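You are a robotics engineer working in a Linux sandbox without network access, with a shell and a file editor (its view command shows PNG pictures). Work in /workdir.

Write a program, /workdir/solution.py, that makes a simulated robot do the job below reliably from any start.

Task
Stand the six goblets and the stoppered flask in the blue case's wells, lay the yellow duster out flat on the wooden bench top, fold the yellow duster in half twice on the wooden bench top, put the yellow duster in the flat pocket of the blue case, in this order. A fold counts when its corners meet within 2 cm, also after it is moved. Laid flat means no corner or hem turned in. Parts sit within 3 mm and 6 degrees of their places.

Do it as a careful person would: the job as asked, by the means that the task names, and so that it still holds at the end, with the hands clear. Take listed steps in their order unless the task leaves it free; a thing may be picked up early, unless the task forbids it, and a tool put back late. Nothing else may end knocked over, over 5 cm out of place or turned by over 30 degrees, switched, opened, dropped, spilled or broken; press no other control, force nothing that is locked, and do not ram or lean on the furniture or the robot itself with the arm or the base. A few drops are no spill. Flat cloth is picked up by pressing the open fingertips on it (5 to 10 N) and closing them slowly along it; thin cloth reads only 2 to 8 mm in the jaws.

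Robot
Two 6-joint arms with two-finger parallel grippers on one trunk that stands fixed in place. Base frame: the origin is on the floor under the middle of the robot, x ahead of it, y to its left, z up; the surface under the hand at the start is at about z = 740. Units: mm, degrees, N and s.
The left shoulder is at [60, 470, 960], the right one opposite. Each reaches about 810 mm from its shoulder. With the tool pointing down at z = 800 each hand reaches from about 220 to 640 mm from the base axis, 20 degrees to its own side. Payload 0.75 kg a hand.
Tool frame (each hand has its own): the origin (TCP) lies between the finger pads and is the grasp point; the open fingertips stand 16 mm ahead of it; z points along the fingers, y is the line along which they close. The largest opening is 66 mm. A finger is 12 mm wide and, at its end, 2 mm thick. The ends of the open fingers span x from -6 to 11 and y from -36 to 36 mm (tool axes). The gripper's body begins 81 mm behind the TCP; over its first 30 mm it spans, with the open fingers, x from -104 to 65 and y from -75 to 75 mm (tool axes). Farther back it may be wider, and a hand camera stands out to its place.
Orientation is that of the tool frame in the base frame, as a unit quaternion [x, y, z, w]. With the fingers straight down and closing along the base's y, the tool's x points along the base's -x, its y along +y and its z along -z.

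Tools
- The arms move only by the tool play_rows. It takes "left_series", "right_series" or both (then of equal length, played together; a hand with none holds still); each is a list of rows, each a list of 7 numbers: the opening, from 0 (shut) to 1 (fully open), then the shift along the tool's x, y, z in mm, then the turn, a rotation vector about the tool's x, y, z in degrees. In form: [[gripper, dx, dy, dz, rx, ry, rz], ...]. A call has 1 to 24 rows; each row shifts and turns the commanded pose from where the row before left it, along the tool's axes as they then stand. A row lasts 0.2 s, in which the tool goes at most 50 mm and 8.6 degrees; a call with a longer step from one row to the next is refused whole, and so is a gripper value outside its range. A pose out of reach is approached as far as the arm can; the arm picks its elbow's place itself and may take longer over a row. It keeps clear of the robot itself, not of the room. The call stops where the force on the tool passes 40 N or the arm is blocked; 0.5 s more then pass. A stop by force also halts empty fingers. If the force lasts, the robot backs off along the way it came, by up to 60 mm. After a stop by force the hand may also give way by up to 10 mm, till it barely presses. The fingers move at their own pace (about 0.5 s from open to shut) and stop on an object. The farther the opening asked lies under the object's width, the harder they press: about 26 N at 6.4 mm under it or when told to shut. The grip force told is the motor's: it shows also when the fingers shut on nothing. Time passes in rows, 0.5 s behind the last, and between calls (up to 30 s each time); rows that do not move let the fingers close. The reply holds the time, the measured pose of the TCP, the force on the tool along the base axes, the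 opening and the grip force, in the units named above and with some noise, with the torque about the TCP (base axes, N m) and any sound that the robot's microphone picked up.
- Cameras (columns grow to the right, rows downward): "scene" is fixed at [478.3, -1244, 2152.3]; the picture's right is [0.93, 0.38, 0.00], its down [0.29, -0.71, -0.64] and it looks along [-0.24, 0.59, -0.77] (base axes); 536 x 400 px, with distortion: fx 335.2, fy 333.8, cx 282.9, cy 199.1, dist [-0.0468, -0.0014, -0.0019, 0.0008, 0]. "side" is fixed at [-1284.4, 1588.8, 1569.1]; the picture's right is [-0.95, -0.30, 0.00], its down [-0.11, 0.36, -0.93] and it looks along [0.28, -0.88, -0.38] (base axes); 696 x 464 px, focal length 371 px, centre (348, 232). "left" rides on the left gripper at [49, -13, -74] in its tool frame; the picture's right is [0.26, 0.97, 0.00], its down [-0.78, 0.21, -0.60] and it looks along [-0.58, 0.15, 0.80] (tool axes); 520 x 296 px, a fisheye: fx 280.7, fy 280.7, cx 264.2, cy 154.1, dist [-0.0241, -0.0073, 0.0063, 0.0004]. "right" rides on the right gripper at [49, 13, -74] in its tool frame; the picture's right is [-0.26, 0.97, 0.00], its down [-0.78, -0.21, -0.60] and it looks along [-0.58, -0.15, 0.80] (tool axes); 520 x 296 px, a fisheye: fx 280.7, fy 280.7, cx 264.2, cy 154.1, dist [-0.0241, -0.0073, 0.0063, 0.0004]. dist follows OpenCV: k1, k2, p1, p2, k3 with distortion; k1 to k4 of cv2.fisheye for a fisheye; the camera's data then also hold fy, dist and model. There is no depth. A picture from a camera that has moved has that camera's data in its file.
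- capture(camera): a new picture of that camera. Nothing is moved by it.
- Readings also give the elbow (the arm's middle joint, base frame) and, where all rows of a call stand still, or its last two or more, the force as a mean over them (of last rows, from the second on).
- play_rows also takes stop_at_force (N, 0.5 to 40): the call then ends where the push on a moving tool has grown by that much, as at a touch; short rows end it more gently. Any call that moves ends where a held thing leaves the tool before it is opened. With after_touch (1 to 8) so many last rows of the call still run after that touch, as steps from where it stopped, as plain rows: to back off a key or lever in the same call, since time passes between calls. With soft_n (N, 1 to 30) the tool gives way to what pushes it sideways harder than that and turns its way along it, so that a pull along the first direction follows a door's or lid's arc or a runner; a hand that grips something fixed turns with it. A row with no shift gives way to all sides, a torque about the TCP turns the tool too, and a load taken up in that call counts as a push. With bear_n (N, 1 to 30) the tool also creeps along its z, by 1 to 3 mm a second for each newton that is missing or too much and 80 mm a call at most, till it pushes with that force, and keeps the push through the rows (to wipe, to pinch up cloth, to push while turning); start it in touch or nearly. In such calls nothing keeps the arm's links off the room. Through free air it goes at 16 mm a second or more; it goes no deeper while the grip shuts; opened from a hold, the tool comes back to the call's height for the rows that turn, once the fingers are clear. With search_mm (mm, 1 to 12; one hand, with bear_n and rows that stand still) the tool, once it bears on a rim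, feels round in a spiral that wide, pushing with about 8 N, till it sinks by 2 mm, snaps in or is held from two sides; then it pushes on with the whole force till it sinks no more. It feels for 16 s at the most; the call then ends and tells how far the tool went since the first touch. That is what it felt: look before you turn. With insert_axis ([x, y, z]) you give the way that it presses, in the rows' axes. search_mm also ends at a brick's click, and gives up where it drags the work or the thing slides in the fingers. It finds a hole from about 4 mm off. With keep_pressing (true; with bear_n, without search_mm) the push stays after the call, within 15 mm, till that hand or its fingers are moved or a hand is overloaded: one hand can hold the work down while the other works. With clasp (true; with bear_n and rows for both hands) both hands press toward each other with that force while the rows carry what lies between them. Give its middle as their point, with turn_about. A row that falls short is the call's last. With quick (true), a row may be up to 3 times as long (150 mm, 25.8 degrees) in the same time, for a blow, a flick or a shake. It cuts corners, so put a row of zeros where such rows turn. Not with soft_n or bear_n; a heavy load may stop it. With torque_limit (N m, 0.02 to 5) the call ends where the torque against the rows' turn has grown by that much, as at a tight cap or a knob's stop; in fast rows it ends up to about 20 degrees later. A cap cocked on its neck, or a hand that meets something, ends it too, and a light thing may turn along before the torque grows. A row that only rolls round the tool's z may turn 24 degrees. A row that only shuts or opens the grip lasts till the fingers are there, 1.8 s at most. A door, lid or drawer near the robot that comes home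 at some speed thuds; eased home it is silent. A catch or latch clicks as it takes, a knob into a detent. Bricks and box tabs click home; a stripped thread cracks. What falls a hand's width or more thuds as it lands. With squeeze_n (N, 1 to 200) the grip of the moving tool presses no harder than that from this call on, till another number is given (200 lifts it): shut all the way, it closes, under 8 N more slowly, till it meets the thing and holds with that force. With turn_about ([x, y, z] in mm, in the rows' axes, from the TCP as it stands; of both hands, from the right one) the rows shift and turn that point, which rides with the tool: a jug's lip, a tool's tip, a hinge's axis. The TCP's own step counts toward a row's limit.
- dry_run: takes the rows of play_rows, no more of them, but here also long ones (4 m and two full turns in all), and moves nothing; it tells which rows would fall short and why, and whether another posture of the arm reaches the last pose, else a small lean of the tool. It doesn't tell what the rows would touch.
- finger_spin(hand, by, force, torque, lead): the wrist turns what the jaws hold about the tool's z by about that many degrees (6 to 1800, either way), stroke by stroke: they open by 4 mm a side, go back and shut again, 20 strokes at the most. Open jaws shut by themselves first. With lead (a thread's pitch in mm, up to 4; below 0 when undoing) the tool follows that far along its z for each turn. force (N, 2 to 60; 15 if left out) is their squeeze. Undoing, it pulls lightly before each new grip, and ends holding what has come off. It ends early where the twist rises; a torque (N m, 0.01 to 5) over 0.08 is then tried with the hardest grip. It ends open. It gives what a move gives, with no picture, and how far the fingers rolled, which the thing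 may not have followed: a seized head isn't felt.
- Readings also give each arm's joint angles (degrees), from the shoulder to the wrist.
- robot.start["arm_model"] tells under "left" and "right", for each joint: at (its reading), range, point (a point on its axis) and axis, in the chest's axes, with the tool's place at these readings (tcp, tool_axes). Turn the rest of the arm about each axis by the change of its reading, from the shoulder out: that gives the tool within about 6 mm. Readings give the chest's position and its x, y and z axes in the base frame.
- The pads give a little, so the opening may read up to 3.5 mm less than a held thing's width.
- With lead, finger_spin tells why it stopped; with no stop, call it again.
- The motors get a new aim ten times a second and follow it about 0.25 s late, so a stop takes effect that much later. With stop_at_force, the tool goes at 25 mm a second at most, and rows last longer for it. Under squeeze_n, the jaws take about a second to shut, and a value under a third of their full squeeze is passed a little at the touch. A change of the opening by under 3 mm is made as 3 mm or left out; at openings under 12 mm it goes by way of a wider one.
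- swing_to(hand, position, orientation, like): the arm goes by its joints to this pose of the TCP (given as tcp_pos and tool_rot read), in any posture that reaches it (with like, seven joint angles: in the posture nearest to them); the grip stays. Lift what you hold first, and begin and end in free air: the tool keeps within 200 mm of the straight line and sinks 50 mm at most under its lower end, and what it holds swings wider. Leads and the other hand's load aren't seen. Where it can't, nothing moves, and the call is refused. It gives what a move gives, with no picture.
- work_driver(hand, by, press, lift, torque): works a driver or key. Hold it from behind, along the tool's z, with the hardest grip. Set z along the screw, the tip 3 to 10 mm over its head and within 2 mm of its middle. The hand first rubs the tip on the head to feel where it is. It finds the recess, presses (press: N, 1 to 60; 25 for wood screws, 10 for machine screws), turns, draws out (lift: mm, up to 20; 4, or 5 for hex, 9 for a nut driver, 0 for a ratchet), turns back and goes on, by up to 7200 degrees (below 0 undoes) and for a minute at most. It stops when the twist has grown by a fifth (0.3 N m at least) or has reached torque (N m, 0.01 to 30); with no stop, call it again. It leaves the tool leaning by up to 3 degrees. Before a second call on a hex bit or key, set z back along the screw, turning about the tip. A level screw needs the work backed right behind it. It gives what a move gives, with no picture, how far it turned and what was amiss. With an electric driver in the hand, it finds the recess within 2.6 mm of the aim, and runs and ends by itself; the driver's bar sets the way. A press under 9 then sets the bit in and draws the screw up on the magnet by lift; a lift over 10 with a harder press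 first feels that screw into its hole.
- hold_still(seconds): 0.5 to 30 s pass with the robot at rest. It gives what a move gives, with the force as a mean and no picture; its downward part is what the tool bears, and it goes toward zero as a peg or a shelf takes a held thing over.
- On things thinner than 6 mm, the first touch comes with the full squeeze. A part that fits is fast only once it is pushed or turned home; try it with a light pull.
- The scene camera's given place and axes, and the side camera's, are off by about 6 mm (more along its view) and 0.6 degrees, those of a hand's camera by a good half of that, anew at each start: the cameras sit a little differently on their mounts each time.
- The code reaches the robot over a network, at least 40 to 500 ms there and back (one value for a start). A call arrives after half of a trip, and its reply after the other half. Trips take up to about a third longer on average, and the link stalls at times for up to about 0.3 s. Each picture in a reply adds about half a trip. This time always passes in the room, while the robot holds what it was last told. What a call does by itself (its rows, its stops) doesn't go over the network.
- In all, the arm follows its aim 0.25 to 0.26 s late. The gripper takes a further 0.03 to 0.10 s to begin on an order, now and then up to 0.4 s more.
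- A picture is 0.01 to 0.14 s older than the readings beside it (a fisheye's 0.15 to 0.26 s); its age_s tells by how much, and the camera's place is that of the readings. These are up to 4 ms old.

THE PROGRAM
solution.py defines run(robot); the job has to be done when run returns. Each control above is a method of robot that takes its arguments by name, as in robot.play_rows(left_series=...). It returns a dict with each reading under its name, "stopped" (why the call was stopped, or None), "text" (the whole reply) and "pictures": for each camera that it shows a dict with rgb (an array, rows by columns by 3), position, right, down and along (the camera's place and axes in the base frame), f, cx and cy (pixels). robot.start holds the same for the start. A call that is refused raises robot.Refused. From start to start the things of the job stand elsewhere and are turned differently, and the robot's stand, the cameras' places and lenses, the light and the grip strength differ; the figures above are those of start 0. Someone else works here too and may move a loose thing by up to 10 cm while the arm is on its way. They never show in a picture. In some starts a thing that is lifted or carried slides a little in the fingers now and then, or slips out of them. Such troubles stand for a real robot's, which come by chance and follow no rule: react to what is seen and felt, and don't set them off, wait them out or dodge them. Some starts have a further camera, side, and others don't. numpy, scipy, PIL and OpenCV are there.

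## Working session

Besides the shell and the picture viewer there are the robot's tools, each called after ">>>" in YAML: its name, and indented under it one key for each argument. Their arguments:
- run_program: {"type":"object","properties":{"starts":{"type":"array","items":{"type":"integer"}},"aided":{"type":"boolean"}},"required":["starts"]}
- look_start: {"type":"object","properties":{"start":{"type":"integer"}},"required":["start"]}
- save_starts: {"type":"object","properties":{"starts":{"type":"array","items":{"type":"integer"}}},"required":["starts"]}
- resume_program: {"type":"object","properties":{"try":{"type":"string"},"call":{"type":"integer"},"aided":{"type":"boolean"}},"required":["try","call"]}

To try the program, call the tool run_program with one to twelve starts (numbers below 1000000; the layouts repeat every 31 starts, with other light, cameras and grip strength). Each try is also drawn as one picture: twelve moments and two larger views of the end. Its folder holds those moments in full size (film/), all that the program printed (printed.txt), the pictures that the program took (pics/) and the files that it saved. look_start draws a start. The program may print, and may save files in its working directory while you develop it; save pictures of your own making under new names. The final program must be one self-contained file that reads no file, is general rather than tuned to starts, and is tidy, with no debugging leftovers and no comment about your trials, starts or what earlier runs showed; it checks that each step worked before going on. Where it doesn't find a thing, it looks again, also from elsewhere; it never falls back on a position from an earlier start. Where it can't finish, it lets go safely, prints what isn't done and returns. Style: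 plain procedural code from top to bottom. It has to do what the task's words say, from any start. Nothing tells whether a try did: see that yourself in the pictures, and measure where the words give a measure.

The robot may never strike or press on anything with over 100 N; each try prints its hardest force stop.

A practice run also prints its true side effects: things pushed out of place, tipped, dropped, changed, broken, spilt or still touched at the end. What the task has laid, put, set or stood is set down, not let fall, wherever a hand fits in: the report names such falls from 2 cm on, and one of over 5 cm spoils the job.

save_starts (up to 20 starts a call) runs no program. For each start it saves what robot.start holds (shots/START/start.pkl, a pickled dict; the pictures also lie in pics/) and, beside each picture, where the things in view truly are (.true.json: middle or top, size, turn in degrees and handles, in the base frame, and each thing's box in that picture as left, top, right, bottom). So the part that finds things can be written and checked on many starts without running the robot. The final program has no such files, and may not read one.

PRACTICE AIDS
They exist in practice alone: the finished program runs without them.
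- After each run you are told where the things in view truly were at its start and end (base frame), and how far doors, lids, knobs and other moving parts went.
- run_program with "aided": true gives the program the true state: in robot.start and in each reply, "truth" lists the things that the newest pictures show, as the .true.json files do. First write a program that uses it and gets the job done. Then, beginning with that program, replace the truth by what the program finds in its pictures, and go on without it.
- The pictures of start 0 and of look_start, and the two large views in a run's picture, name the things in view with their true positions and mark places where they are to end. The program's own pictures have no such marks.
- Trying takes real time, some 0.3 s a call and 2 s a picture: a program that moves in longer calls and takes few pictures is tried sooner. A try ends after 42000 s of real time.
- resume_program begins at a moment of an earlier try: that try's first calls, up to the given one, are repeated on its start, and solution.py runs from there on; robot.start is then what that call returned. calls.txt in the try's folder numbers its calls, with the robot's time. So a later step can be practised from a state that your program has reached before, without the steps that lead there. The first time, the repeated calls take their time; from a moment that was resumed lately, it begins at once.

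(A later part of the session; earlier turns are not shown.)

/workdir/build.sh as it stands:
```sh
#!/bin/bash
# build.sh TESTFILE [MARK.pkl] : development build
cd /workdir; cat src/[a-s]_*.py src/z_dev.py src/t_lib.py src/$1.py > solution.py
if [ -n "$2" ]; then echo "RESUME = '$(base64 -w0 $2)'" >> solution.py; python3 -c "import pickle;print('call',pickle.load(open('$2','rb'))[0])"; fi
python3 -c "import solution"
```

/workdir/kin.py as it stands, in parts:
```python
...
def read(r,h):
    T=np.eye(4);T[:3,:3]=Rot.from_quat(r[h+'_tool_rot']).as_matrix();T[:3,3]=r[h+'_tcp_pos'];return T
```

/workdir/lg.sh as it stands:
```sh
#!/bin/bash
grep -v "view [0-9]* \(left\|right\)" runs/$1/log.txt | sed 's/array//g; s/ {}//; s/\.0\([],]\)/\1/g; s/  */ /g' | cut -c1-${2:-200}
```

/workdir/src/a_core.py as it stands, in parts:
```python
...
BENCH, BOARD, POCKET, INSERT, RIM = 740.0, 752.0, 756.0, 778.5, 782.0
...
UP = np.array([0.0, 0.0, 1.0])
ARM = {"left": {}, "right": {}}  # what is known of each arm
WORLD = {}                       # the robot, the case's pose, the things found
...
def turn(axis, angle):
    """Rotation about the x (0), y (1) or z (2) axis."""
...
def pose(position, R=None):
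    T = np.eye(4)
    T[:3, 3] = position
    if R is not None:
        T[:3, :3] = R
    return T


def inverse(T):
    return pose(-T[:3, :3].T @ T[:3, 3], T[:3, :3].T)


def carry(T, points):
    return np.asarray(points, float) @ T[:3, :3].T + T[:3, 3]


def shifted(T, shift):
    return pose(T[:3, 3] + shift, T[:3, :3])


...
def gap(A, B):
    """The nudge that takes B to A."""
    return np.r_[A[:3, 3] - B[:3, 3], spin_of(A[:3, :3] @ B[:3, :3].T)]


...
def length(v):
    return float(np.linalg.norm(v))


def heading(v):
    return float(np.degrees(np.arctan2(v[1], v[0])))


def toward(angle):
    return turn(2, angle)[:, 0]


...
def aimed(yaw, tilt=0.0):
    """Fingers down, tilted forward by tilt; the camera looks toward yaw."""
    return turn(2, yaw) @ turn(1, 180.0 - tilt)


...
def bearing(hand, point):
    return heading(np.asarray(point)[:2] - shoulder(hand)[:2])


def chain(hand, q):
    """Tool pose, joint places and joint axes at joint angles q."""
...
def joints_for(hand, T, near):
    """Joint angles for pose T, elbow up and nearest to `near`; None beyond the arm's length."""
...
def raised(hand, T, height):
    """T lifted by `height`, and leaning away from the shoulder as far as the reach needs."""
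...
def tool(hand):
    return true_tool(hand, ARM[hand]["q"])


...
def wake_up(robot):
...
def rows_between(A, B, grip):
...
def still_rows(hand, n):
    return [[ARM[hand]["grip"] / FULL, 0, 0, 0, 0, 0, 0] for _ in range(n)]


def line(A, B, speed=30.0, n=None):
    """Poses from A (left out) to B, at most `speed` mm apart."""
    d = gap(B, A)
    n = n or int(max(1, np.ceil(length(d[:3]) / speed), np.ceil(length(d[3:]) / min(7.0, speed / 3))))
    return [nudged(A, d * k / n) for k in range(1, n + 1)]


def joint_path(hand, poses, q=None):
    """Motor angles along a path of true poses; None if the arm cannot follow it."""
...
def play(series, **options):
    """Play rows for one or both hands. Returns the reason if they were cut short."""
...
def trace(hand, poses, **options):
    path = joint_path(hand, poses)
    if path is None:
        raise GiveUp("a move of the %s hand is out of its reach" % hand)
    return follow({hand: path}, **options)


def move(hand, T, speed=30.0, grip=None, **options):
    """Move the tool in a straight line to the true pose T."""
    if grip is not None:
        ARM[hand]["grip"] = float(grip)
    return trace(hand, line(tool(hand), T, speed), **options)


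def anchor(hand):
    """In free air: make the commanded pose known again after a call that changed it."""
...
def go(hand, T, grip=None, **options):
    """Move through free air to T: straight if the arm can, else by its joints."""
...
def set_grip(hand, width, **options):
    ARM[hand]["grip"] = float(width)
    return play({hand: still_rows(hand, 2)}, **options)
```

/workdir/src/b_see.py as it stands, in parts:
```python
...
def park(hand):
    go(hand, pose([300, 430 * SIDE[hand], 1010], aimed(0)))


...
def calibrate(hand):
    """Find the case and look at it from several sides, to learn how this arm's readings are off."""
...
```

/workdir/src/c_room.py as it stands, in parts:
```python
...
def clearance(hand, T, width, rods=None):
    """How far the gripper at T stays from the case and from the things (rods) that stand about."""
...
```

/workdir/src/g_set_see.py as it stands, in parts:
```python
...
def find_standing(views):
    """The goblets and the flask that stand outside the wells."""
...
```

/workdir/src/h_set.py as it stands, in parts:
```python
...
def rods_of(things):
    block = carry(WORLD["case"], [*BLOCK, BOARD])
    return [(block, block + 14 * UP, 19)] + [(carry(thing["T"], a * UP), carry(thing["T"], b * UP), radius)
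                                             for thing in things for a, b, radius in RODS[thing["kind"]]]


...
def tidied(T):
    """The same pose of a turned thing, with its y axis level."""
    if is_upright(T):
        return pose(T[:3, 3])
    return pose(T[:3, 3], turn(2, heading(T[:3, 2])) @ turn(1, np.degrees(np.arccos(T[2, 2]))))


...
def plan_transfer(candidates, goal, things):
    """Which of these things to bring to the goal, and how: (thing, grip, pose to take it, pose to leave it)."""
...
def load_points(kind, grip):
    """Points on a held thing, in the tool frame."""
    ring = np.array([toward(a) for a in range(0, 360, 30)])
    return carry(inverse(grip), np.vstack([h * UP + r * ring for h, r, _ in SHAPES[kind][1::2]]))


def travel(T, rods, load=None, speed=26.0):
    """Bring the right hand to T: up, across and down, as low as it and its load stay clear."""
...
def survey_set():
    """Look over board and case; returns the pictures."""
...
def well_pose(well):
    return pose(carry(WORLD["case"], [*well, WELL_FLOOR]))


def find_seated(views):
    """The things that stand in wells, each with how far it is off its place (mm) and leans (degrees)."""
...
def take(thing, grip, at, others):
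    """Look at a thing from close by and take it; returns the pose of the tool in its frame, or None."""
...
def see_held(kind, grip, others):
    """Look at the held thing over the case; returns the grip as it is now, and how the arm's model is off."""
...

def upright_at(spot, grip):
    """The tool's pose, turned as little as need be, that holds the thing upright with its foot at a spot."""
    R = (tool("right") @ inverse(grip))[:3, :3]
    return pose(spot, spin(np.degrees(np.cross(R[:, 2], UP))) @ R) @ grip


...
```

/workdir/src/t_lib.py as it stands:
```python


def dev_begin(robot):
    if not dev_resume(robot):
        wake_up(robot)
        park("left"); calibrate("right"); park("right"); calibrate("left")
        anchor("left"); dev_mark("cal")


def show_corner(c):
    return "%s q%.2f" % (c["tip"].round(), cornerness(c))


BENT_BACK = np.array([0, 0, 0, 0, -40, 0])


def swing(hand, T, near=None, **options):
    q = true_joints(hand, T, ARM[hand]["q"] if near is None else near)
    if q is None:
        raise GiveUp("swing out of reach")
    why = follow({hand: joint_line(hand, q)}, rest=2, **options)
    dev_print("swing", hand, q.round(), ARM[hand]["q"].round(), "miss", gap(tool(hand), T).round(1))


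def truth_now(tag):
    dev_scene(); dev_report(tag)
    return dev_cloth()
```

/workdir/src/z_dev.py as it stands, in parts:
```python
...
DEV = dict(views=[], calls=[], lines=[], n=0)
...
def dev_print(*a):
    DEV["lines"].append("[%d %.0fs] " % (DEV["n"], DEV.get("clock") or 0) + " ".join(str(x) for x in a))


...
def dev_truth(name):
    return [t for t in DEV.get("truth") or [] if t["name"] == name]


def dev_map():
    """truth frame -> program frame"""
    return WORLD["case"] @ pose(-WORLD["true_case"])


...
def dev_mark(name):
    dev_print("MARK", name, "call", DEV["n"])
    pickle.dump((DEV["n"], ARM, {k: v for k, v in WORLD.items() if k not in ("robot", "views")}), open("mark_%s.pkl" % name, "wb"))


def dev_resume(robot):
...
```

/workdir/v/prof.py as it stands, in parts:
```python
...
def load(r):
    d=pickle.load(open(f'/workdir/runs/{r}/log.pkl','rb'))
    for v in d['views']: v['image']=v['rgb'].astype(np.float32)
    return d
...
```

```bash
cd /workdir; head -c 1500 fric2.py; cat v/t1.py
```

```text
from trk import *; from kin import *
np.set_printoptions(linewidth=220,suppress=True,precision=2)
D=pickle.load(open('cal.pkl','rb'))
exec(open('fit1.py').read().split("for (s,h)")[0].split("'rb'))")[1])
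def E(x):
    T=np.eye(4);T[:3,3]=x[:3];T[:3,:3]=Rot.from_rotvec(x[3:],degrees=True).as_matrix();return T
for (s,h),V in D.items():
    V=[d for d in V if abs(diff(d['cmd'],d['read'])[:3]).max()<25]
    qc=np.array([ik(h,d['cmd'],d['q']) for d in V]); qr=np.array([ik(h,d['read'],d['q']) for d in V]); g=np.array([grav(h,d['q']) for d in V])
    tau=[]
    for d in V:
        J=jac(h,d['q']); J[:3]*=180/np.pi/1000; tau.append(J.T@d['f'])
    tau=np.array(tau); e=qc-qr; dq=np.diff(qc,axis=0,prepend=qc[:1])
    # unknown start offset of the command: a rigid world-side transform
    def res(x,full=False):
        ee=np.array([ee+np.linalg.solve(jac(h,d['q']),diff(E(x[:6])@d['cmd'],d['cmd'])) for d,ee in zip(V,e)])
        return ee-tau*x[6:12]-g*x[12:18]
    x=least_squares(lambda x:np.r_[res(x).ravel(),x*0.01],np.zeros(18),loss='soft_l1',f_scale=0.2).x
    print(s,h,len(V),'res',np.median(abs(res(x)),0)*1.48,'off',x[:6],'1/k',x[6:12],'g',x[12:18])
    if s==4:
      for j in range(6):
        m=dq[:,j]>3; n=dq[:,j]<-3
        print('   j',j,'tau+',tau[m,j].mean().round(2),tau[m,j].std().round(2),'tau-',tau[n,j].mean().round(2),tau[n,j].std().round(2),np.polyfit(g[m,j],tau[m,j],1) if j in(1,2) else '',np.polyfit(g[n,j],tau[n,j],1) if j in(1,2) else '')
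from prof import *
import solution as S, glob
def setup(r):
    d=load(r)
    for h in ARM: ARM[h].update(d['arm'][h])
    WORLD.update(d['world']); return d
def draw(v,things,s=1):
    im=cv2.resize(v['rgb'][:,:,::-1],None,fx=s,fy=s,interpolation=cv2.INTER_CUBIC).copy()
    for t in things:
        _,at,n,g=edges_in_view(v,t['kind'],t['T'])
        for p,k in zip(at,g): cv2.circle(im,tuple(np.rint((p+.5)*s-.5).astype(int)),0 if s<2 else 1,(255,0,0) if k else (255,255,0),-1)
    return im
KIND={'small goblet':'goblet','engraved flask':'flask','flask stopper':'stopper'}
if __name__=="__main__":
  for r in sorted(glob.glob('/workdir/runs/031*')):
    r=r.split('/')[-1]; d=setup(r); V=[v for v in d['views'] if v.get('tag')=='survey']
    DEV['lines'].clear(); t0=time.time()
    th=find_standing(V); dt=time.time()-t0
    out=[]
    for t in d['extra']:
        if t.get('late') and not t['tilt'] and 'stop' not in t['name']:
            c=[x for x in th if x['kind']==KIND[t['name']] and length((x['T'][:3,3]-t['centre'])[:2])<10]
            out.append("%s %.2f"%((c[0]['T'][:2,3]-t['centre'][:2]).round(1),c[0]['share']) if c else 'MISS')
    print(r,len(th),'%.1fs'%dt,out); print('    rejected',sorted([float(l.split()[-1]) for l in DEV['lines'] if float(l.split()[-1])<=.36])[::-1][:6])
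```

```bash
cd /workdir
cat > src/t_step.py <<'E'
def aim_now():
    return joints_for("right", ARM["right"]["command"], ARM["right"]["q"])

def send(aims, rest=0):
    rows = []
    for a in aims:
        T = chain("right", a)[0]
        rows += rows_between(ARM["right"]["command"], T, 50); ARM["right"]["command"] = T
    play({"right": rows + still_rows("right", rest)})

def main(robot):
    dev_resume(robot)
    np.set_printoptions(precision=2)
    arm = ARM["right"]
    for well, tilt in (((118, 72), 45), ((60, -72), 15)):
        spot = carry(WORLD["case"], [*well, 850])
        T = pose(spot, aimed(bearing("right", spot), tilt))
        go("right", shifted(T, 50 * UP), grip=50, rest=1)
        move("right", T, speed=10, rest=2)
        dev_print("well", well, "q", arm["q"], "lag", aim_now() - arm["q"])
        for j, step, n in ((0, .06, 8), (1, .2, 12), (2, .2, 10), (3, .08, 8), (4, .08, 8)):
            q0, a0, out = arm["q"].copy(), aim_now(), []
            for k in [1] * n + [-1] * (2 * n) + [1] * n:
                a = aim_now(); a[j] += k * step
                send([a]); out.append((arm["q"] - q0)[j])
            dev_print(" joint", j, "step", step, "lag0", (a0 - q0)[j].round(2), np.array(out).round(2).tolist(), "others", (arm["q"] - q0))
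        q0 = arm["q"].copy(); robot.hold_still(seconds=5); play({"right": still_rows("right", 1)}); dev_print(" creep", arm["q"] - q0)
        for speed in (2, 5, 10):
            move("right", shifted(T, 45 * UP), speed=20, rest=1)
            move("right", shifted(T, 20 * UP), speed=speed, rest=1)
            dev_print(" speed", speed, "at", gap(tool("right"), shifted(T, 20 * UP))[:3], "lag", aim_now() - arm["q"])
            for k in range(4):
                goal = shifted(tool("right"), -5 * UP); lag = aim_now() - arm["q"]
                send([q + lag for q in joint_path("right", line(tool("right"), goal, n=int(np.ceil(5 / speed))))], 1)
                dev_print("   rel", gap(tool("right"), goal)[:3], "lag", aim_now() - arm["q"])
E
./build.sh t_step runs/032_start2/mark_calr.pkl
```

```text
call 17
```

>>> resume_program:
  try: "032_start2"
  call: 17
  aided: true

```text
start 2: the program ran to its end; ended at 422 s after 412 calls; force stops 0; side effects: none; picture: runs/033_start2/film.png
truly, at the start (base frame, mm): small goblet middle [305.0, -217.0, 782.0], turned -112.0 degrees; small goblet middle [479.0, -200.0, 782.0], turned -168.0 degrees; small goblet middle [372.0, -164.0, 782.0], turned -90.0 degrees; small goblet middle [386.0, -233.0, 782.0], turned 71.0 degrees; small goblet middle [505.0, -263.0, 782.0], turned -132.0 degrees; small goblet middle [431.0, -289.0, 782.0], turned -109.0 degrees; engraved flask middle [569.0, -190.0, 805.0], turned -136.0 degrees; flask stopper middle [563.0, -327.0, 751.0], turned -158.0 degrees; yellow duster middle [533.0, 387.0, 755.0], its own corners [[471.0, 319.0, 741.0], [438.0, 377.0, 758.0], [609.0, 474.0, 741.0], [569.0, 309.0, 748.0]], 31% lying open; wooden bench top top [630.0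, 110.0, 740.0], turned 90.0 degrees; flat pocket of the blue case top [385.0, -17.0, 756.0], turned 90.0 degrees; goblet set board middle [445.0, -110.0, 753.0], turned -90.0 degrees; blue presentation case middle [445.0, -17.0, 767.0], turned -90.0 degrees
truly, at the end (base frame, mm): small goblet middle [305.0, -217.0, 782.0], turned -112.0 degrees; small goblet middle [479.0, -200.0, 782.0], turned -168.0 degrees; small goblet middle [372.0, -164.0, 782.0], turned -90.0 degrees; small goblet middle [386.0, -233.0, 782.0], turned 71.0 degrees; small goblet middle [505.0, -263.0, 782.0], turned -132.0 degrees; small goblet middle [431.0, -289.0, 782.0], turned -109.0 degrees; engraved flask middle [569.0, -190.0, 805.0], turned -136.0 degrees; flask stopper middle [563.0, -327.0, 751.0], turned -158.0 degrees; yellow duster middle [533.0, 387.0, 755.0], its own corners [[471.0, 319.0, 741.0], [438.0, 377.0, 758.0], [609.0, 474.0, 741.0], [569.0, 309.0, 748.0]], 31% lying open; wooden bench top top [630.0, 110.0, 740.0], turned 90.0 degrees; flat pocket of the blue case top [385.0, -17.0, 756.0], turned 90.0 degrees; blue presentation case middle [445.0, -17.0, 767.0], turned -90.0 degrees; goblet set board middle [445.0, -110.0, 753.0], turned -90.0 degrees; goblet set leaflet middle [811.0, -41.0, 873.0], turned -90.0 degrees
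```

```bash
cd /workdir && ./lg.sh 033_start2 420
```

```text
[19 26s] well (118, 72) q [45.6 62.83 36.9 1.39 36.38 -1.8 ] lag [ 0.26 -0.97 1.19 -0.49 -1.34 0.66]
[51 54s] joint 0 step 0.06 lag0 0.26 [0.06, 0.15, 0.29, 0.32, 0.49, 0.52, 0.51, 0.66, 0.67, 0.68, 0.67, 0.68, 0.66, 0.59, 0.49, 0.5, 0.38, 0.32, 0.32, 0.3, 0.2, 0.03, -0.13, -0.15, -0.16, -0.16, -0.16, -0.12, -0.13, -0.09, 0.03, 0.1] others [ 0.1 0.17 1.58 -0.59 -1.18 0.9 ]
[99 96s] joint 1 step 0.2 lag0 -1.14 [0.06, 0.04, 0.09, 0.06, 0.09, 0.05, 0.2, 0.5, 0.93, 1.26, 1.23, 1.79, 1.85, 1.79, 1.78, 1.88, 1.8, 1.86, 1.81, 1.75, 1.74, 1.71, 1.61, 1.65, 0.83, 0.77, 0.79, 0.85, 0.7, 0.6, 0.17, -0.03, -0.15, -0.64, -0.56, -0.83, -0.73, -0.87, -0.97, -0.94, -0.96, -0.84, -0.8, -0.89, -0.88, -0.88, -0.8, -0.71] others [ 0.12 -0.71 0.39 0.28 0.13 -0.32]
[139 132s] joint 2 step 0.2 lag0 -0.79 [-0.05, -0.08, -0.15, 0.63, 0.49, 0.43, 0.69, 1.29, 1.99, 2.13, 1.68, 1.57, 0.61, 0.46, 0.23, -0.19, -0.03, -0.28, -0.14, -0.42, -0.52, -0.57, -1.31, -1.24, -1.09, -1.45, -1.45, -2.76, -2.96, -2.9, -2.6, -2.72, -3.09, -2.83, -2, -1.16, -1.06, -0.75, -0.83, -0.55] others [-0.02 0.93 -0.55 0.14 -0.11 -0.33]
[171 160s] joint 3 step 0.08 lag0 -0.31 [-0.2, -0.04, -0.04, -0.04, 0.01, 0.01, 0.01, 0.21, 0.47, 0.46, 0.09, 0.46, 0.44, -0.26, -0.26, -0.26, -0.14, 0.02, -0.51, -0.38, -0.6, -0.48, -0.48, -1.01, -1.01, -0.72, -0.72, -0.64, -0.31, -0.32, -0.31, -0.24] others [ 0.05 -0.12 0.06 -0.24 0.1 0.2 ]
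[203 188s] joint 4 step 0.08 lag0 -0.28 [-0.02, -0.06, -0.03, 0.53, 0.55, 0.62, 0.27, 0.45, 0.31, 0.27, 0.27, 0.47, 0.96, 0.6, 0.78, 0.87, 0.95, -0.03, -0.04, -0.05, -0.07, -0.12, -0.53, -0.55, -0.72, -0.77, -1.29, -1.28, 0.08, 0.15, 0.16, 0.16] others [-0.03 0.13 -0.17 0.17 0.16 -0.25]
[205 195s] creep [ 0.01 -0.03 0.06 -0.01 -0.03 0.01]
[207 200s] speed 2 at [-0.51 0.06 -1.65] lag [-0.17 -0.92 0.61 0.11 -0.94 -0.03]
[208 201s] rel [ 0.37 0.11 -0.41] lag [-0.14 -1.22 1.19 0.03 -1.35 -0. ]
[209 202s] rel [-0.28 -0.27 0.31] lag [-0.15 -0.91 0.57 0.05 -0.9 0.05]
[210 204s] rel [-0.06 0.03 0.91] lag [-0.16 -0.74 0.38 0.12 -0.77 0.01]
[211 206s] rel [-0.36 -0.58 -2.1 ] lag [-0.16 -0.86 0.34 0.15 -0.89 -0.04]
[213 209s] speed 5 at [-0.51 -0.45 -1.66] lag [-0.1 -0.74 0.31 -0.25 -0.79 0.34]
[214 210s] rel [ 0.12 -0.07 1.72] lag [-0.11 -0.42 -0.11 -0.09 -0.43 0.18]
[215 211s] rel [ 0.27 -0.09 -1.11] lag [-0.1 -0.79 0.53 -0.05 -0.99 0.13]
[216 212s] rel [-0.06 0.02 0.7 ] lag [-0.08 -0.61 0.24 -0.19 -0.74 0.24]
[217 213s] rel [-0.44 -0.38 -1.21] lag [-0.08 -0.67 0.26 -0.25 -0.94 0.41]
[219 216s] speed 10 at [-0.32 -0.55 0.34] lag [-0.07 -0.4 -0.07 -0.3 -0.49 0.44]
[220 217s] rel [-0.04 0.11 -0.71] lag [-0.05 -0.57 0.19 -0.47 -0.7 0.67]
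[221 218s] rel [0.13 0.03 0.11] lag [-0.07 -0.5 0.03 -0.34 -0.48 0.48]
[222 220s] rel [-0.14 -0.18 0.1 ] lag [-0.08 -0.52 0.14 -0.24 -0.72 0.42]
[223 221s] rel [ 0.34 -0.09 0.5 ] lag [-0.03 -0.44 0.02 -0.42 -0.54 0.59]
[225 225s] well (60, -72) q [40.02 44.03 63.39 0.79 58.33 -1.38] lag [-0.05 -0.61 0.48 0.09 -0.65 -0.11]
[257 253s] joint 0 step 0.06 lag0 -0.05 [0.07, 0.05, 0.05, 0.1, 0.09, 0.11, 0.1, 0.11, 0.11, 0.11, 0.12, 0.12, 0.13, 0.16, 0.16, 0.14, 0.11, 0.08, 0.04, -0.11, -0.11, -0.26, -0.27, -0.34, -0.38, -0.39, -0.39, -0.38, -0.39, -0.39, -0.23, -0.22] others [-0.22 0.29 0.9 0.06 -0.82 -0.11]
[305 296s] joint 1 step 0.2 lag0 -0.9 [0.01, 0.03, 0.12, 0.27, 0.81, 0.91, 0.93, 1.32, 1.3, 1.56, 1.78, 2.05, 2.2, 2.23, 2.27, 2.21, 2.21, 2.25, 2.2, 2.16, 2.11, 1.95, 1.87, 1.45, 1.42, 1.36, 1.05, 1.04, 0.7, 0.68, -0.01, 0.01, 0.06, -0.37, -0.37, -0.8, -0.8, -0.83, -0.85, -0.93, -0.86, -0.85, -0.89, -0.88, -0.57, -0.63, -0.56, -0.52] others [ 0.11 -0.52 -0.27 0.02 0.16 -0.03]
[345 332s] joint 2 step 0.2 lag0 -0.16 [0.21, 0.3, 0.51, 0.57, 0.82, 1.09, 1.7, 1.6, 1.62, 1.79, 2.02, 1.76, 1.78, 1.53, 0.82, 0.94, 0.79, 0.72, 0.4, 0.09, 0.07, 0.08, -0.5, -0.67, -0.75, -1.34, -1.46, -1.42, -1.93, -2.54, -2.39, -1.92, -1.52, -1.33, -1.22, -0.73, -0.83, -0.52, -0.65, -0.21] others [ 0.03 0.61 -0.21 -0.03 -0.14 -0.07]
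[377 360s] joint 3 step 0.08 lag0 0.05 [0, -0.09, 0.31, 0.33, 0.33, 0.37, 0.37, 0.69, 0.74, 0.73, 0.74, 0.55, 0.56, 0.56, 0.56, -0.03, -0.1, -0.1, -0.1, 0.08, -0.3, -0.25, -0.25, -0.25, -0.31, -0.25, -0.25, -0.32, -0.32, -0.32, -0.32, -0.32] others [ 0.02 0.11 0.23 -0.32 0.24 0.05]
[409 389s] joint 4 step 0.08 lag0 -0.09 [-0.03, 0.64, 0.35, 0.37, 0.36, 0.6, 0.48, 0.45, 0.44, 0.41, 0.45, 0.49, 0.51, 0.55, 0.51, -0.11, -0.14, 0.08, 0.08, 0.08, 0.24, -0.27, -0.28, -0.28, -0.27, -0.27, -0.27, -0.27, -0.3, -0.08, -0.12, -0.29] others [ 0.06 0.06 -0.02 0.41 -0.29 0.13]
[411 395s] creep [-0.06 0.02 0.01 0.23 0.15 -0.16]
[413 400s] speed 2 at [-0.56 0.41 -1.3 ] lag [ 0.06 -0.68 0.29 -0.15 -0.55 -0.01]
[414 402s] rel [0.64 0.72 0.82] lag [ 0.05 -0.59 0.22 -0.15 -0.21 -0.01]
[415 404s] rel [-0.26 -0.28 -0.59] lag [ 0.06 -0.55 0.02 -0.16 -0.05 0.02]
[416 405s] rel [0.26 0.41 1. ] lag [ 0.04 -0.58 0.28 -0.17 -0.28 0.02]
[417 406s] rel [-0.66 -0.38 -0.39] lag [ 0.04 -0.44 -0.07 -0.2 -0.07 0.2 ]
[419 410s] speed 5 at [-0.07 0.92 1.43] lag [ 0.03 -0.29 -0.05 -0.08 -0.06 0.49]
[420 411s] rel [-0.26 -0.28 -0.5 ] lag [ 0.03 -0.23 -0.25 -0.09 0.09 0.52]
[421 412s] rel [ 0.26 0.01 -0.31] lag [ 0.07 -0.38 -0.02 -0.16 -0.1 0.59]
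[422 413s] rel [ 0.26 0.32 -0.7 ] lag [ 0.04 -0.62 0.31 -0.07 -0.34 0.53]
[423 414s] rel [0.46 0.01 0.6 ] lag [ 0.07 -0.65 0.5 -0.09 -0.5 0.58]
[425 417s] speed 10 at [0.65 1.12 1.13] lag [-0.18 -0.6 0.45 0.29 -0.43 0.2 ]
[426 418s] rel [-0.25 -0.19 -1.1 ] lag [-0.16 -0.67 0.39 0.21 -0.39 0.42]
[427 419s] rel [-0.05 0.12 -0.19] lag [-0.17 -0.7 0.4 0.23 -0.38 0.26]
[428 420s] rel [-0.65 -0.38 -1.1 ] lag [-0.19 -0.78 0.38 0.27 -0.53 0.24]
[429 422s] rel [-0.35 0.1 -1.71] lag [-0.16 -0.98 0.45 0.05 -0.57 0.27]
[429 422s] real time 239
```

```bash
cd /workdir && python3 - <<'E'
import pickle,re
import solution
d=pickle.load(open('runs/033_start2/log.pkl','rb'))
print(d['calls'][5][3])
for c in d['calls']:
    if 20<=c[0]<=34 or 172<=c[0]<=203:
        t=c[3]
        g=lambda k: re.search(k+r'[^\[]*(\[[^\]]*\])',t[t.index('right_tcp') if 'right_tcp' in t else 0:]).group(1)
        print(c[0],g('tcp_pos'),g('tool_rot'),g('joint angles'),g('contact_force'))
E
```

```text
clock: 29.1
left_tcp_pos: [299.2, 429.2, 1007.2]
left_tool_rot: [0.0, 1.0, 0.0, -0.003]
left_contact_force: [2.1, -0.2, 1.3]
left_torque: [0.06, 0.06, 0.05]
left_grip_width: 66.0
left_finger_force: 0.0
left_joint angles: [9.7, -20.8, 0.0, 121.3, 0.1, 79.9, 9.6]
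left_elbow: [10.1, 479.1, 1262.1]
right_tcp_pos: [564.2, 53.2, 841.0]
right_tool_rot: [-0.367, 0.853, 0.148, 0.342]
right_contact_force: [3.0, 1.8, 1.4]
right_torque: [-0.05, 0.14, -0.02]
right_grip_width: 49.9
right_finger_force: 0.2
right_joint angles: [45.9, 63.0, 0.0, 38.2, 0.9, 35.2, -1.2]
right_elbow: [264.9, -259.0, 1043.0]
right joints allow a turn about the tool's z of: [170.0, -170.0]
chest position: [-0.1, -0.0, 960.2]
chest axes: [[1.0, 0.0, 0.0], [0.0, 1.0, 0.0], [0.0, 0.0, 1.0]]
20 [566.7, 52.1, 844.7] [-0.366, 0.852, 0.149, 0.343] [45.7, 63.0, 0.0, 37.5, 1.2, 35.7, -1.6] [5.9, 5.5, 3.2]
21 [565.8, 52.3, 841.7] [-0.366, 0.852, 0.148, 0.342] [45.7, 63.0, 0.0, 38.0, 1.1, 35.3, -1.5] [6.5, 5.9, 2.6]
22 [564.4, 53.0, 841.2] [-0.367, 0.853, 0.148, 0.342] [45.9, 63.0, 0.0, 38.2, 0.9, 35.2, -1.2] [1.0, 0.1, 1.4]
23 [564.2, 53.2, 841.0] [-0.367, 0.853, 0.148, 0.342] [45.9, 63.0, 0.0, 38.2, 0.9, 35.2, -1.2] [3.0, 1.8, 1.4]
24 [562.7, 54.2, 840.6] [-0.367, 0.853, 0.148, 0.342] [46.1, 63.0, 0.0, 38.2, 0.7, 35.2, -1.0] [3.7, 2.5, 1.6]
25 [562.6, 54.2, 840.4] [-0.367, 0.853, 0.147, 0.341] [46.1, 63.0, 0.0, 38.2, 0.7, 35.2, -0.9] [4.8, 4.9, 2.0]
26 [562.1, 54.8, 840.4] [-0.37, 0.852, 0.148, 0.341] [46.1, 63.0, 0.0, 38.2, 0.8, 35.2, -1.3] [-0.4, -0.1, 1.9]
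27 [560.8, 55.8, 840.1] [-0.37, 0.851, 0.148, 0.341] [46.3, 63.0, 0.0, 38.2, 0.8, 35.2, -1.3] [-0.4, -1.8, 0.9]
28 [560.7, 55.8, 840.0] [-0.37, 0.851, 0.148, 0.341] [46.3, 63.0, 0.0, 38.3, 0.9, 35.2, -1.3] [4.1, 3.5, 1.2]
29 [560.6, 55.8, 839.8] [-0.37, 0.851, 0.148, 0.341] [46.3, 63.0, 0.0, 38.3, 0.9, 35.2, -1.3] [3.1, 3.1, 1.2]
30 [560.4, 55.9, 839.6] [-0.371, 0.851, 0.148, 0.34] [46.3, 63.0, 0.0, 38.3, 1.0, 35.2, -1.5] [6.6, 7.4, 1.0]
31 [560.4, 56.0, 839.5] [-0.371, 0.851, 0.148, 0.34] [46.3, 63.0, 0.0, 38.3, 1.0, 35.2, -1.5] [6.0, 6.2, 0.3]
32 [560.8, 55.0, 838.8] [-0.37, 0.853, 0.146, 0.339] [46.2, 63.0, 0.0, 38.3, 0.7, 35.4, -1.1] [0.8, 1.6, 0.8]
33 [561.3, 54.5, 838.3] [-0.37, 0.853, 0.146, 0.339] [46.2, 63.0, 0.0, 38.4, 0.7, 35.4, -1.1] [4.8, 4.3, -0.7]
34 [561.8, 53.5, 838.2] [-0.37, 0.853, 0.146, 0.339] [46.1, 63.0, 0.0, 38.4, 0.7, 35.4, -1.1] [-6.1, -5.4, 0.1]
172 [563.8, 51.8, 836.5] [-0.368, 0.854, 0.146, 0.338] [45.8, 63.3, 0.0, 38.1, 1.1, 35.5, -1.5] [8.7, 9.7, 0.5]
173 [563.7, 51.8, 836.4] [-0.368, 0.854, 0.146, 0.338] [45.8, 63.3, 0.0, 38.1, 1.1, 35.5, -1.5] [7.3, 8.2, 0.9]
174 [563.8, 51.8, 836.4] [-0.368, 0.854, 0.146, 0.338] [45.8, 63.3, 0.0, 38.2, 1.1, 35.4, -1.5] [10.5, 11.8, 0.2]
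175 [563.0, 51.1, 835.2] [-0.369, 0.855, 0.145, 0.334] [45.8, 63.3, 0.0, 38.2, 1.1, 35.9, -1.5] [-10.8, -11.7, -0.9]
176 [563.0, 51.1, 835.4] [-0.369, 0.855, 0.145, 0.334] [45.8, 63.3, 0.0, 38.1, 1.1, 35.9, -1.5] [-10.6, -10.8, 0.1]
177 [563.1, 51.2, 835.5] [-0.369, 0.855, 0.145, 0.334] [45.8, 63.3, 0.0, 38.1, 1.1, 35.9, -1.5] [-12.6, -13.4, -0.1]
178 [563.0, 51.1, 834.9] [-0.369, 0.855, 0.145, 0.335] [45.8, 63.3, 0.0, 38.3, 1.1, 35.7, -1.5] [12.0, 11.3, 0.0]
179 [563.0, 51.0, 834.7] [-0.369, 0.855, 0.145, 0.334] [45.8, 63.3, 0.0, 38.3, 1.1, 35.7, -1.5] [11.8, 11.1, -0.6]
180 [562.8, 50.8, 834.5] [-0.369, 0.855, 0.145, 0.334] [45.8, 63.3, 0.0, 38.3, 1.1, 35.7, -1.5] [10.9, 10.7, 0.3]
181 [562.8, 50.7, 834.4] [-0.369, 0.855, 0.145, 0.334] [45.8, 63.3, 0.0, 38.3, 1.0, 35.7, -1.5] [1.9, 0.3, 0.3]
182 [562.8, 50.7, 834.4] [-0.369, 0.855, 0.145, 0.334] [45.8, 63.3, 0.0, 38.3, 1.0, 35.7, -1.5] [0.0, -0.2, -0.6]
183 [562.5, 50.4, 834.1] [-0.369, 0.856, 0.144, 0.333] [45.8, 63.3, 0.0, 38.3, 1.0, 35.9, -1.5] [-12.1, -13.9, -0.1]
184 [563.0, 50.9, 835.9] [-0.369, 0.856, 0.144, 0.333] [45.8, 63.3, 0.0, 38.0, 1.0, 36.2, -1.5] [-14.7, -14.2, 0.6]
185 [563.0, 51.0, 836.1] [-0.369, 0.855, 0.145, 0.334] [45.8, 63.3, 0.0, 37.9, 1.0, 36.2, -1.5] [-12.4, -13.5, -0.3]
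186 [563.1, 51.1, 836.3] [-0.369, 0.855, 0.144, 0.334] [45.8, 63.3, 0.0, 37.9, 1.0, 36.2, -1.5] [-12.0, -13.4, -0.3]
187 [563.7, 51.3, 837.1] [-0.369, 0.855, 0.144, 0.335] [45.8, 63.3, 0.0, 37.8, 0.9, 36.2, -1.5] [-13.5, -15.1, 0.9]
188 [563.8, 51.4, 837.3] [-0.369, 0.855, 0.144, 0.335] [45.8, 63.3, 0.0, 37.7, 0.9, 36.2, -1.5] [-14.4, -13.7, 0.2]
189 [564.9, 53.1, 839.1] [-0.367, 0.853, 0.148, 0.341] [45.8, 63.3, 0.0, 37.7, 1.1, 35.4, -1.5] [4.5, 5.6, 1.0]
190 [564.9, 53.1, 839.0] [-0.367, 0.853, 0.148, 0.341] [45.8, 63.3, 0.0, 37.8, 1.1, 35.4, -1.5] [3.5, 3.9, 0.6]
191 [564.9, 53.1, 838.9] [-0.367, 0.853, 0.148, 0.341] [45.8, 63.3, 0.0, 37.8, 1.2, 35.4, -1.5] [2.8, 3.1, 0.9]
192 [564.9, 53.1, 838.8] [-0.367, 0.853, 0.148, 0.341] [45.8, 63.3, 0.0, 37.8, 1.2, 35.4, -1.5] [1.4, 2.4, 0.0]
193 [564.8, 53.0, 838.8] [-0.367, 0.853, 0.148, 0.341] [45.8, 63.3, 0.0, 37.8, 1.2, 35.3, -1.5] [3.2, 2.5, 1.0]
194 [565.5, 53.8, 839.8] [-0.367, 0.851, 0.149, 0.344] [45.8, 63.3, 0.0, 37.8, 1.1, 34.9, -1.5] [11.0, 10.2, 0.4]
195 [565.5, 53.8, 839.6] [-0.367, 0.851, 0.149, 0.344] [45.8, 63.3, 0.0, 37.9, 1.1, 34.9, -1.5] [6.8, 7.4, 0.3]
196 [565.1, 53.2, 837.9] [-0.367, 0.852, 0.149, 0.343] [45.8, 63.3, 0.0, 38.2, 1.1, 34.7, -1.5] [11.6, 10.9, 1.1]
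197 [565.1, 53.1, 837.7] [-0.367, 0.852, 0.149, 0.343] [45.8, 63.3, 0.0, 38.2, 1.1, 34.7, -1.5] [11.8, 11.5, -0.4]
198 [564.3, 52.3, 834.2] [-0.367, 0.852, 0.148, 0.342] [45.8, 63.3, 0.0, 38.8, 1.1, 34.3, -1.5] [5.4, 4.7, -2.1]
199 [564.3, 52.3, 834.3] [-0.367, 0.852, 0.148, 0.342] [45.8, 63.3, 0.0, 38.8, 1.1, 34.3, -1.5] [3.5, 2.2, -0.7]
200 [563.7, 51.6, 835.8] [-0.369, 0.854, 0.146, 0.337] [45.8, 63.3, 0.0, 38.2, 1.0, 35.5, -1.5] [-6.2, -7.2, -1.3]
201 [563.8, 51.7, 835.9] [-0.369, 0.854, 0.146, 0.337] [45.8, 63.3, 0.0, 38.2, 1.0, 35.5, -1.5] [-5.3, -6.5, 0.1]
202 [563.8, 51.7, 836.0] [-0.369, 0.854, 0.146, 0.337] [45.8, 63.3, 0.0, 38.2, 1.0, 35.5, -1.5] [4.3, 4.6, 0.1]
203 [563.8, 51.7, 836.0] [-0.369, 0.854, 0.146, 0.337] [45.8, 63.3, 0.0, 38.2, 1.0, 35.4, -1.5] [4.0, 4.7, 0.6]
```

```bash
cd /workdir
python3 - <<'E'
s=open('src/h_set.py').read()
i=s.index('def upright_at')
s=s[:i]+'''def leaning_at(spot, grip, yaw, ahead, height, lean):
    """The tool's pose that holds a thing with its foot by a spot, leaning back toward the camera."""
    R = turn(2, yaw) @ turn(1, -lean) @ turn(2, 90 - heading(grip[:2, 1]))
    return pose(spot + ahead * toward(yaw) + height * UP, R) @ grip


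# The way of a foot into its well: ahead of the middle, above the insert, lean. The low edge enters first.
WAYS_IN = dict(goblet=[(3, 16, 16), (3, 11, 16), (3, 7, 16), (3, 4, 16), (2.5, 2, 16), (1, 0, 16), (-1, -1.5, 16),
                       (-1.5, -3, 16), (-1.5, -5, 13), (-1, -7, 9), (-0.5, -9, 5), (0, -11, 2), (0, -12.5, 0)])


def foot_of(grip):
    return (tool("right") @ inverse(grip))[:3, 3]
'''
open('src/h_set.py','w').write(s)
E
cat > src/t_gob2.py <<'E'
def true_near(spot):
    ts = dev_truth("small goblet")
    c = dev_truth("blue presentation case")
    if not ts or not c: return None
    P = [carry(dev_map(), t["centre"]) for t in ts]
    k = int(np.argmin([length(p - spot) for p in P]))
    return (P[k] - spot).round(1), ts[k].get("tilt"), "case", (np.array(c[0]["centre"][:2]) - WORLD["true_case"][:2]).round(1)

def main(robot):
    if not dev_resume(robot):
        wake_up(robot)
        park("left"); calibrate("right"); dev_mark("calr")
    for well, offsets in (((118, 72), [(0, 0), (0, 1), (0, -1), (1.5, 0), (-1.5, 0), (0, 2), (0, -2), (0, 0)]), ((60, -72), [(0, 0), (0, 1), (0, -1), (1.5, 0), (-1.5, 0), (0, 2), (0, -2), (3, 0), (-3, 0), (0, 3), (0, 0)])):
        views = survey_set()
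        seated = find_seated(views)
        things = [dict(t, T=tidied(t["T"])) for t in find_standing(views)] + seated
        goal = well_pose(well)
        plan = plan_transfer([t for t in things if t["kind"] == "goblet" and "well" not in t], goal, things)
        thing, grip, at, leave = plan
        others = [t for t in things if t is not thing]
        grip = take(thing, grip, at, others)
        yaw, top = heading(leave[:2, 1]) - 90, carry(WORLD["case"], [*well, INSERT])
        travel(leaning_at(top, grip, yaw, 3, 22, 16), rods_of(others), load_points("goblet", grip))
        for ex, ey in offsets:
            g, off = see_held("goblet", grip, others); grip = grip if g is None else g
            spot = carry(inverse(off), top)
            aim = spot + turn(2, yaw) @ [ex, ey, 0]
            way = [leaning_at(aim, grip, yaw, *w) for w in WAYS_IN["goblet"]]
            dev_print("OFFSET", ex, ey, "room", round(min(clearance("right", P, 32, rods_of(others)) for P in way)))
            why = trace("right", way, rest=1)
            dev_print(" end", (foot_of(grip) - spot) @ turn(2, yaw), ARM["right"]["force"], ARM["right"]["width"], why)
            g, off = see_held("goblet", grip, others); grip = grip if g is None else g
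            dev_print(" seen", (carry(off, foot_of(grip)) - top) @ turn(2, yaw), "lean", round(np.degrees(np.arccos((tool("right") @ inverse(grip))[2, 2])), 1), "true", true_near(top + 19.5 * UP))
            if (ex, ey) is offsets[-1] or offsets.index((ex, ey)) == 0 and ex == ey == 0 and DEV.get("first") == well:
                break
            DEV["first"] = well
            move("right", raised("right", tool("right"), 18), speed=6)
            move("right", leaning_at(top, grip, yaw, 3, 22, 16), speed=12, rest=1)
        set_grip("right", 42)
        move("right", raised("right", tool("right"), 60), speed=14)
        anchor("right")
    find_seated(survey_set())
E
./build.sh t_gob2 runs/032_start2/mark_calr.pkl
```

```text
call 17
```

>>> resume_program:
  try: "032_start2"
  call: 17
  aided: true

```text
start 2: the program ran to its end; ended at 220 s after 130 calls; force stops 0; side effects: none; picture: runs/034_start2/film.png
truly, at the start (base frame, mm): small goblet middle [305.0, -217.0, 782.0], turned -112.0 degrees; small goblet middle [479.0, -200.0, 782.0], turned -168.0 degrees; small goblet middle [372.0, -164.0, 782.0], turned -90.0 degrees; small goblet middle [386.0, -233.0, 782.0], turned 71.0 degrees; small goblet middle [505.0, -263.0, 782.0], turned -132.0 degrees; small goblet middle [431.0, -289.0, 782.0], turned -109.0 degrees; engraved flask middle [569.0, -190.0, 805.0], turned -136.0 degrees; flask stopper middle [563.0, -327.0, 751.0], turned -158.0 degrees; yellow duster middle [533.0, 387.0, 755.0], its own corners [[471.0, 319.0, 741.0], [438.0, 377.0, 758.0], [609.0, 474.0, 741.0], [569.0, 309.0, 748.0]], 31% lying open; wooden bench top top [630.0, 110.0, 740.0], turned 90.0 degrees; flat pocket of the blue case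 top [385.0, -17.0, 756.0], turned 90.0 degrees; goblet set board middle [445.0, -110.0, 753.0], turned -90.0 degrees; blue presentation case middle [445.0, -17.0, 767.0], turned -90.0 degrees
truly, at the end (base frame, mm): small goblet middle [305.0, -217.0, 782.0], turned -112.0 degrees; small goblet middle [540.0, 13.0, 796.0], turned -29.0 degrees; small goblet middle [499.0, -92.0, 798.0], turned -110.0 degrees; small goblet middle [386.0, -233.0, 782.0], turned 71.0 degrees; small goblet middle [505.0, -263.0, 782.0], turned -132.0 degrees; small goblet middle [431.0, -289.0, 782.0], turned -109.0 degrees; engraved flask middle [569.0, -190.0, 805.0], turned -136.0 degrees; flask stopper middle [563.0, -327.0, 751.0], turned -158.0 degrees; yellow duster middle [533.0, 387.0, 755.0], its own corners [[471.0, 319.0, 741.0], [438.0, 377.0, 758.0], [609.0, 474.0, 741.0], [569.0, 309.0, 748.0]], 31% lying open; wooden bench top top [630.0, 110.0, 740.0], turned 90.0 degrees; flat pocket of the blue case top [379.0, -18.0, 756.0], turned 89.0 degrees; blue presentation case middle [440.0, -19.0, 767.0], turned -91.0 degrees; goblet set board middle [445.0, -110.0, 753.0], turned -90.0 degrees; goblet set leaflet middle [811.0, -41.0, 873.0], turned -90.0 degrees
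```

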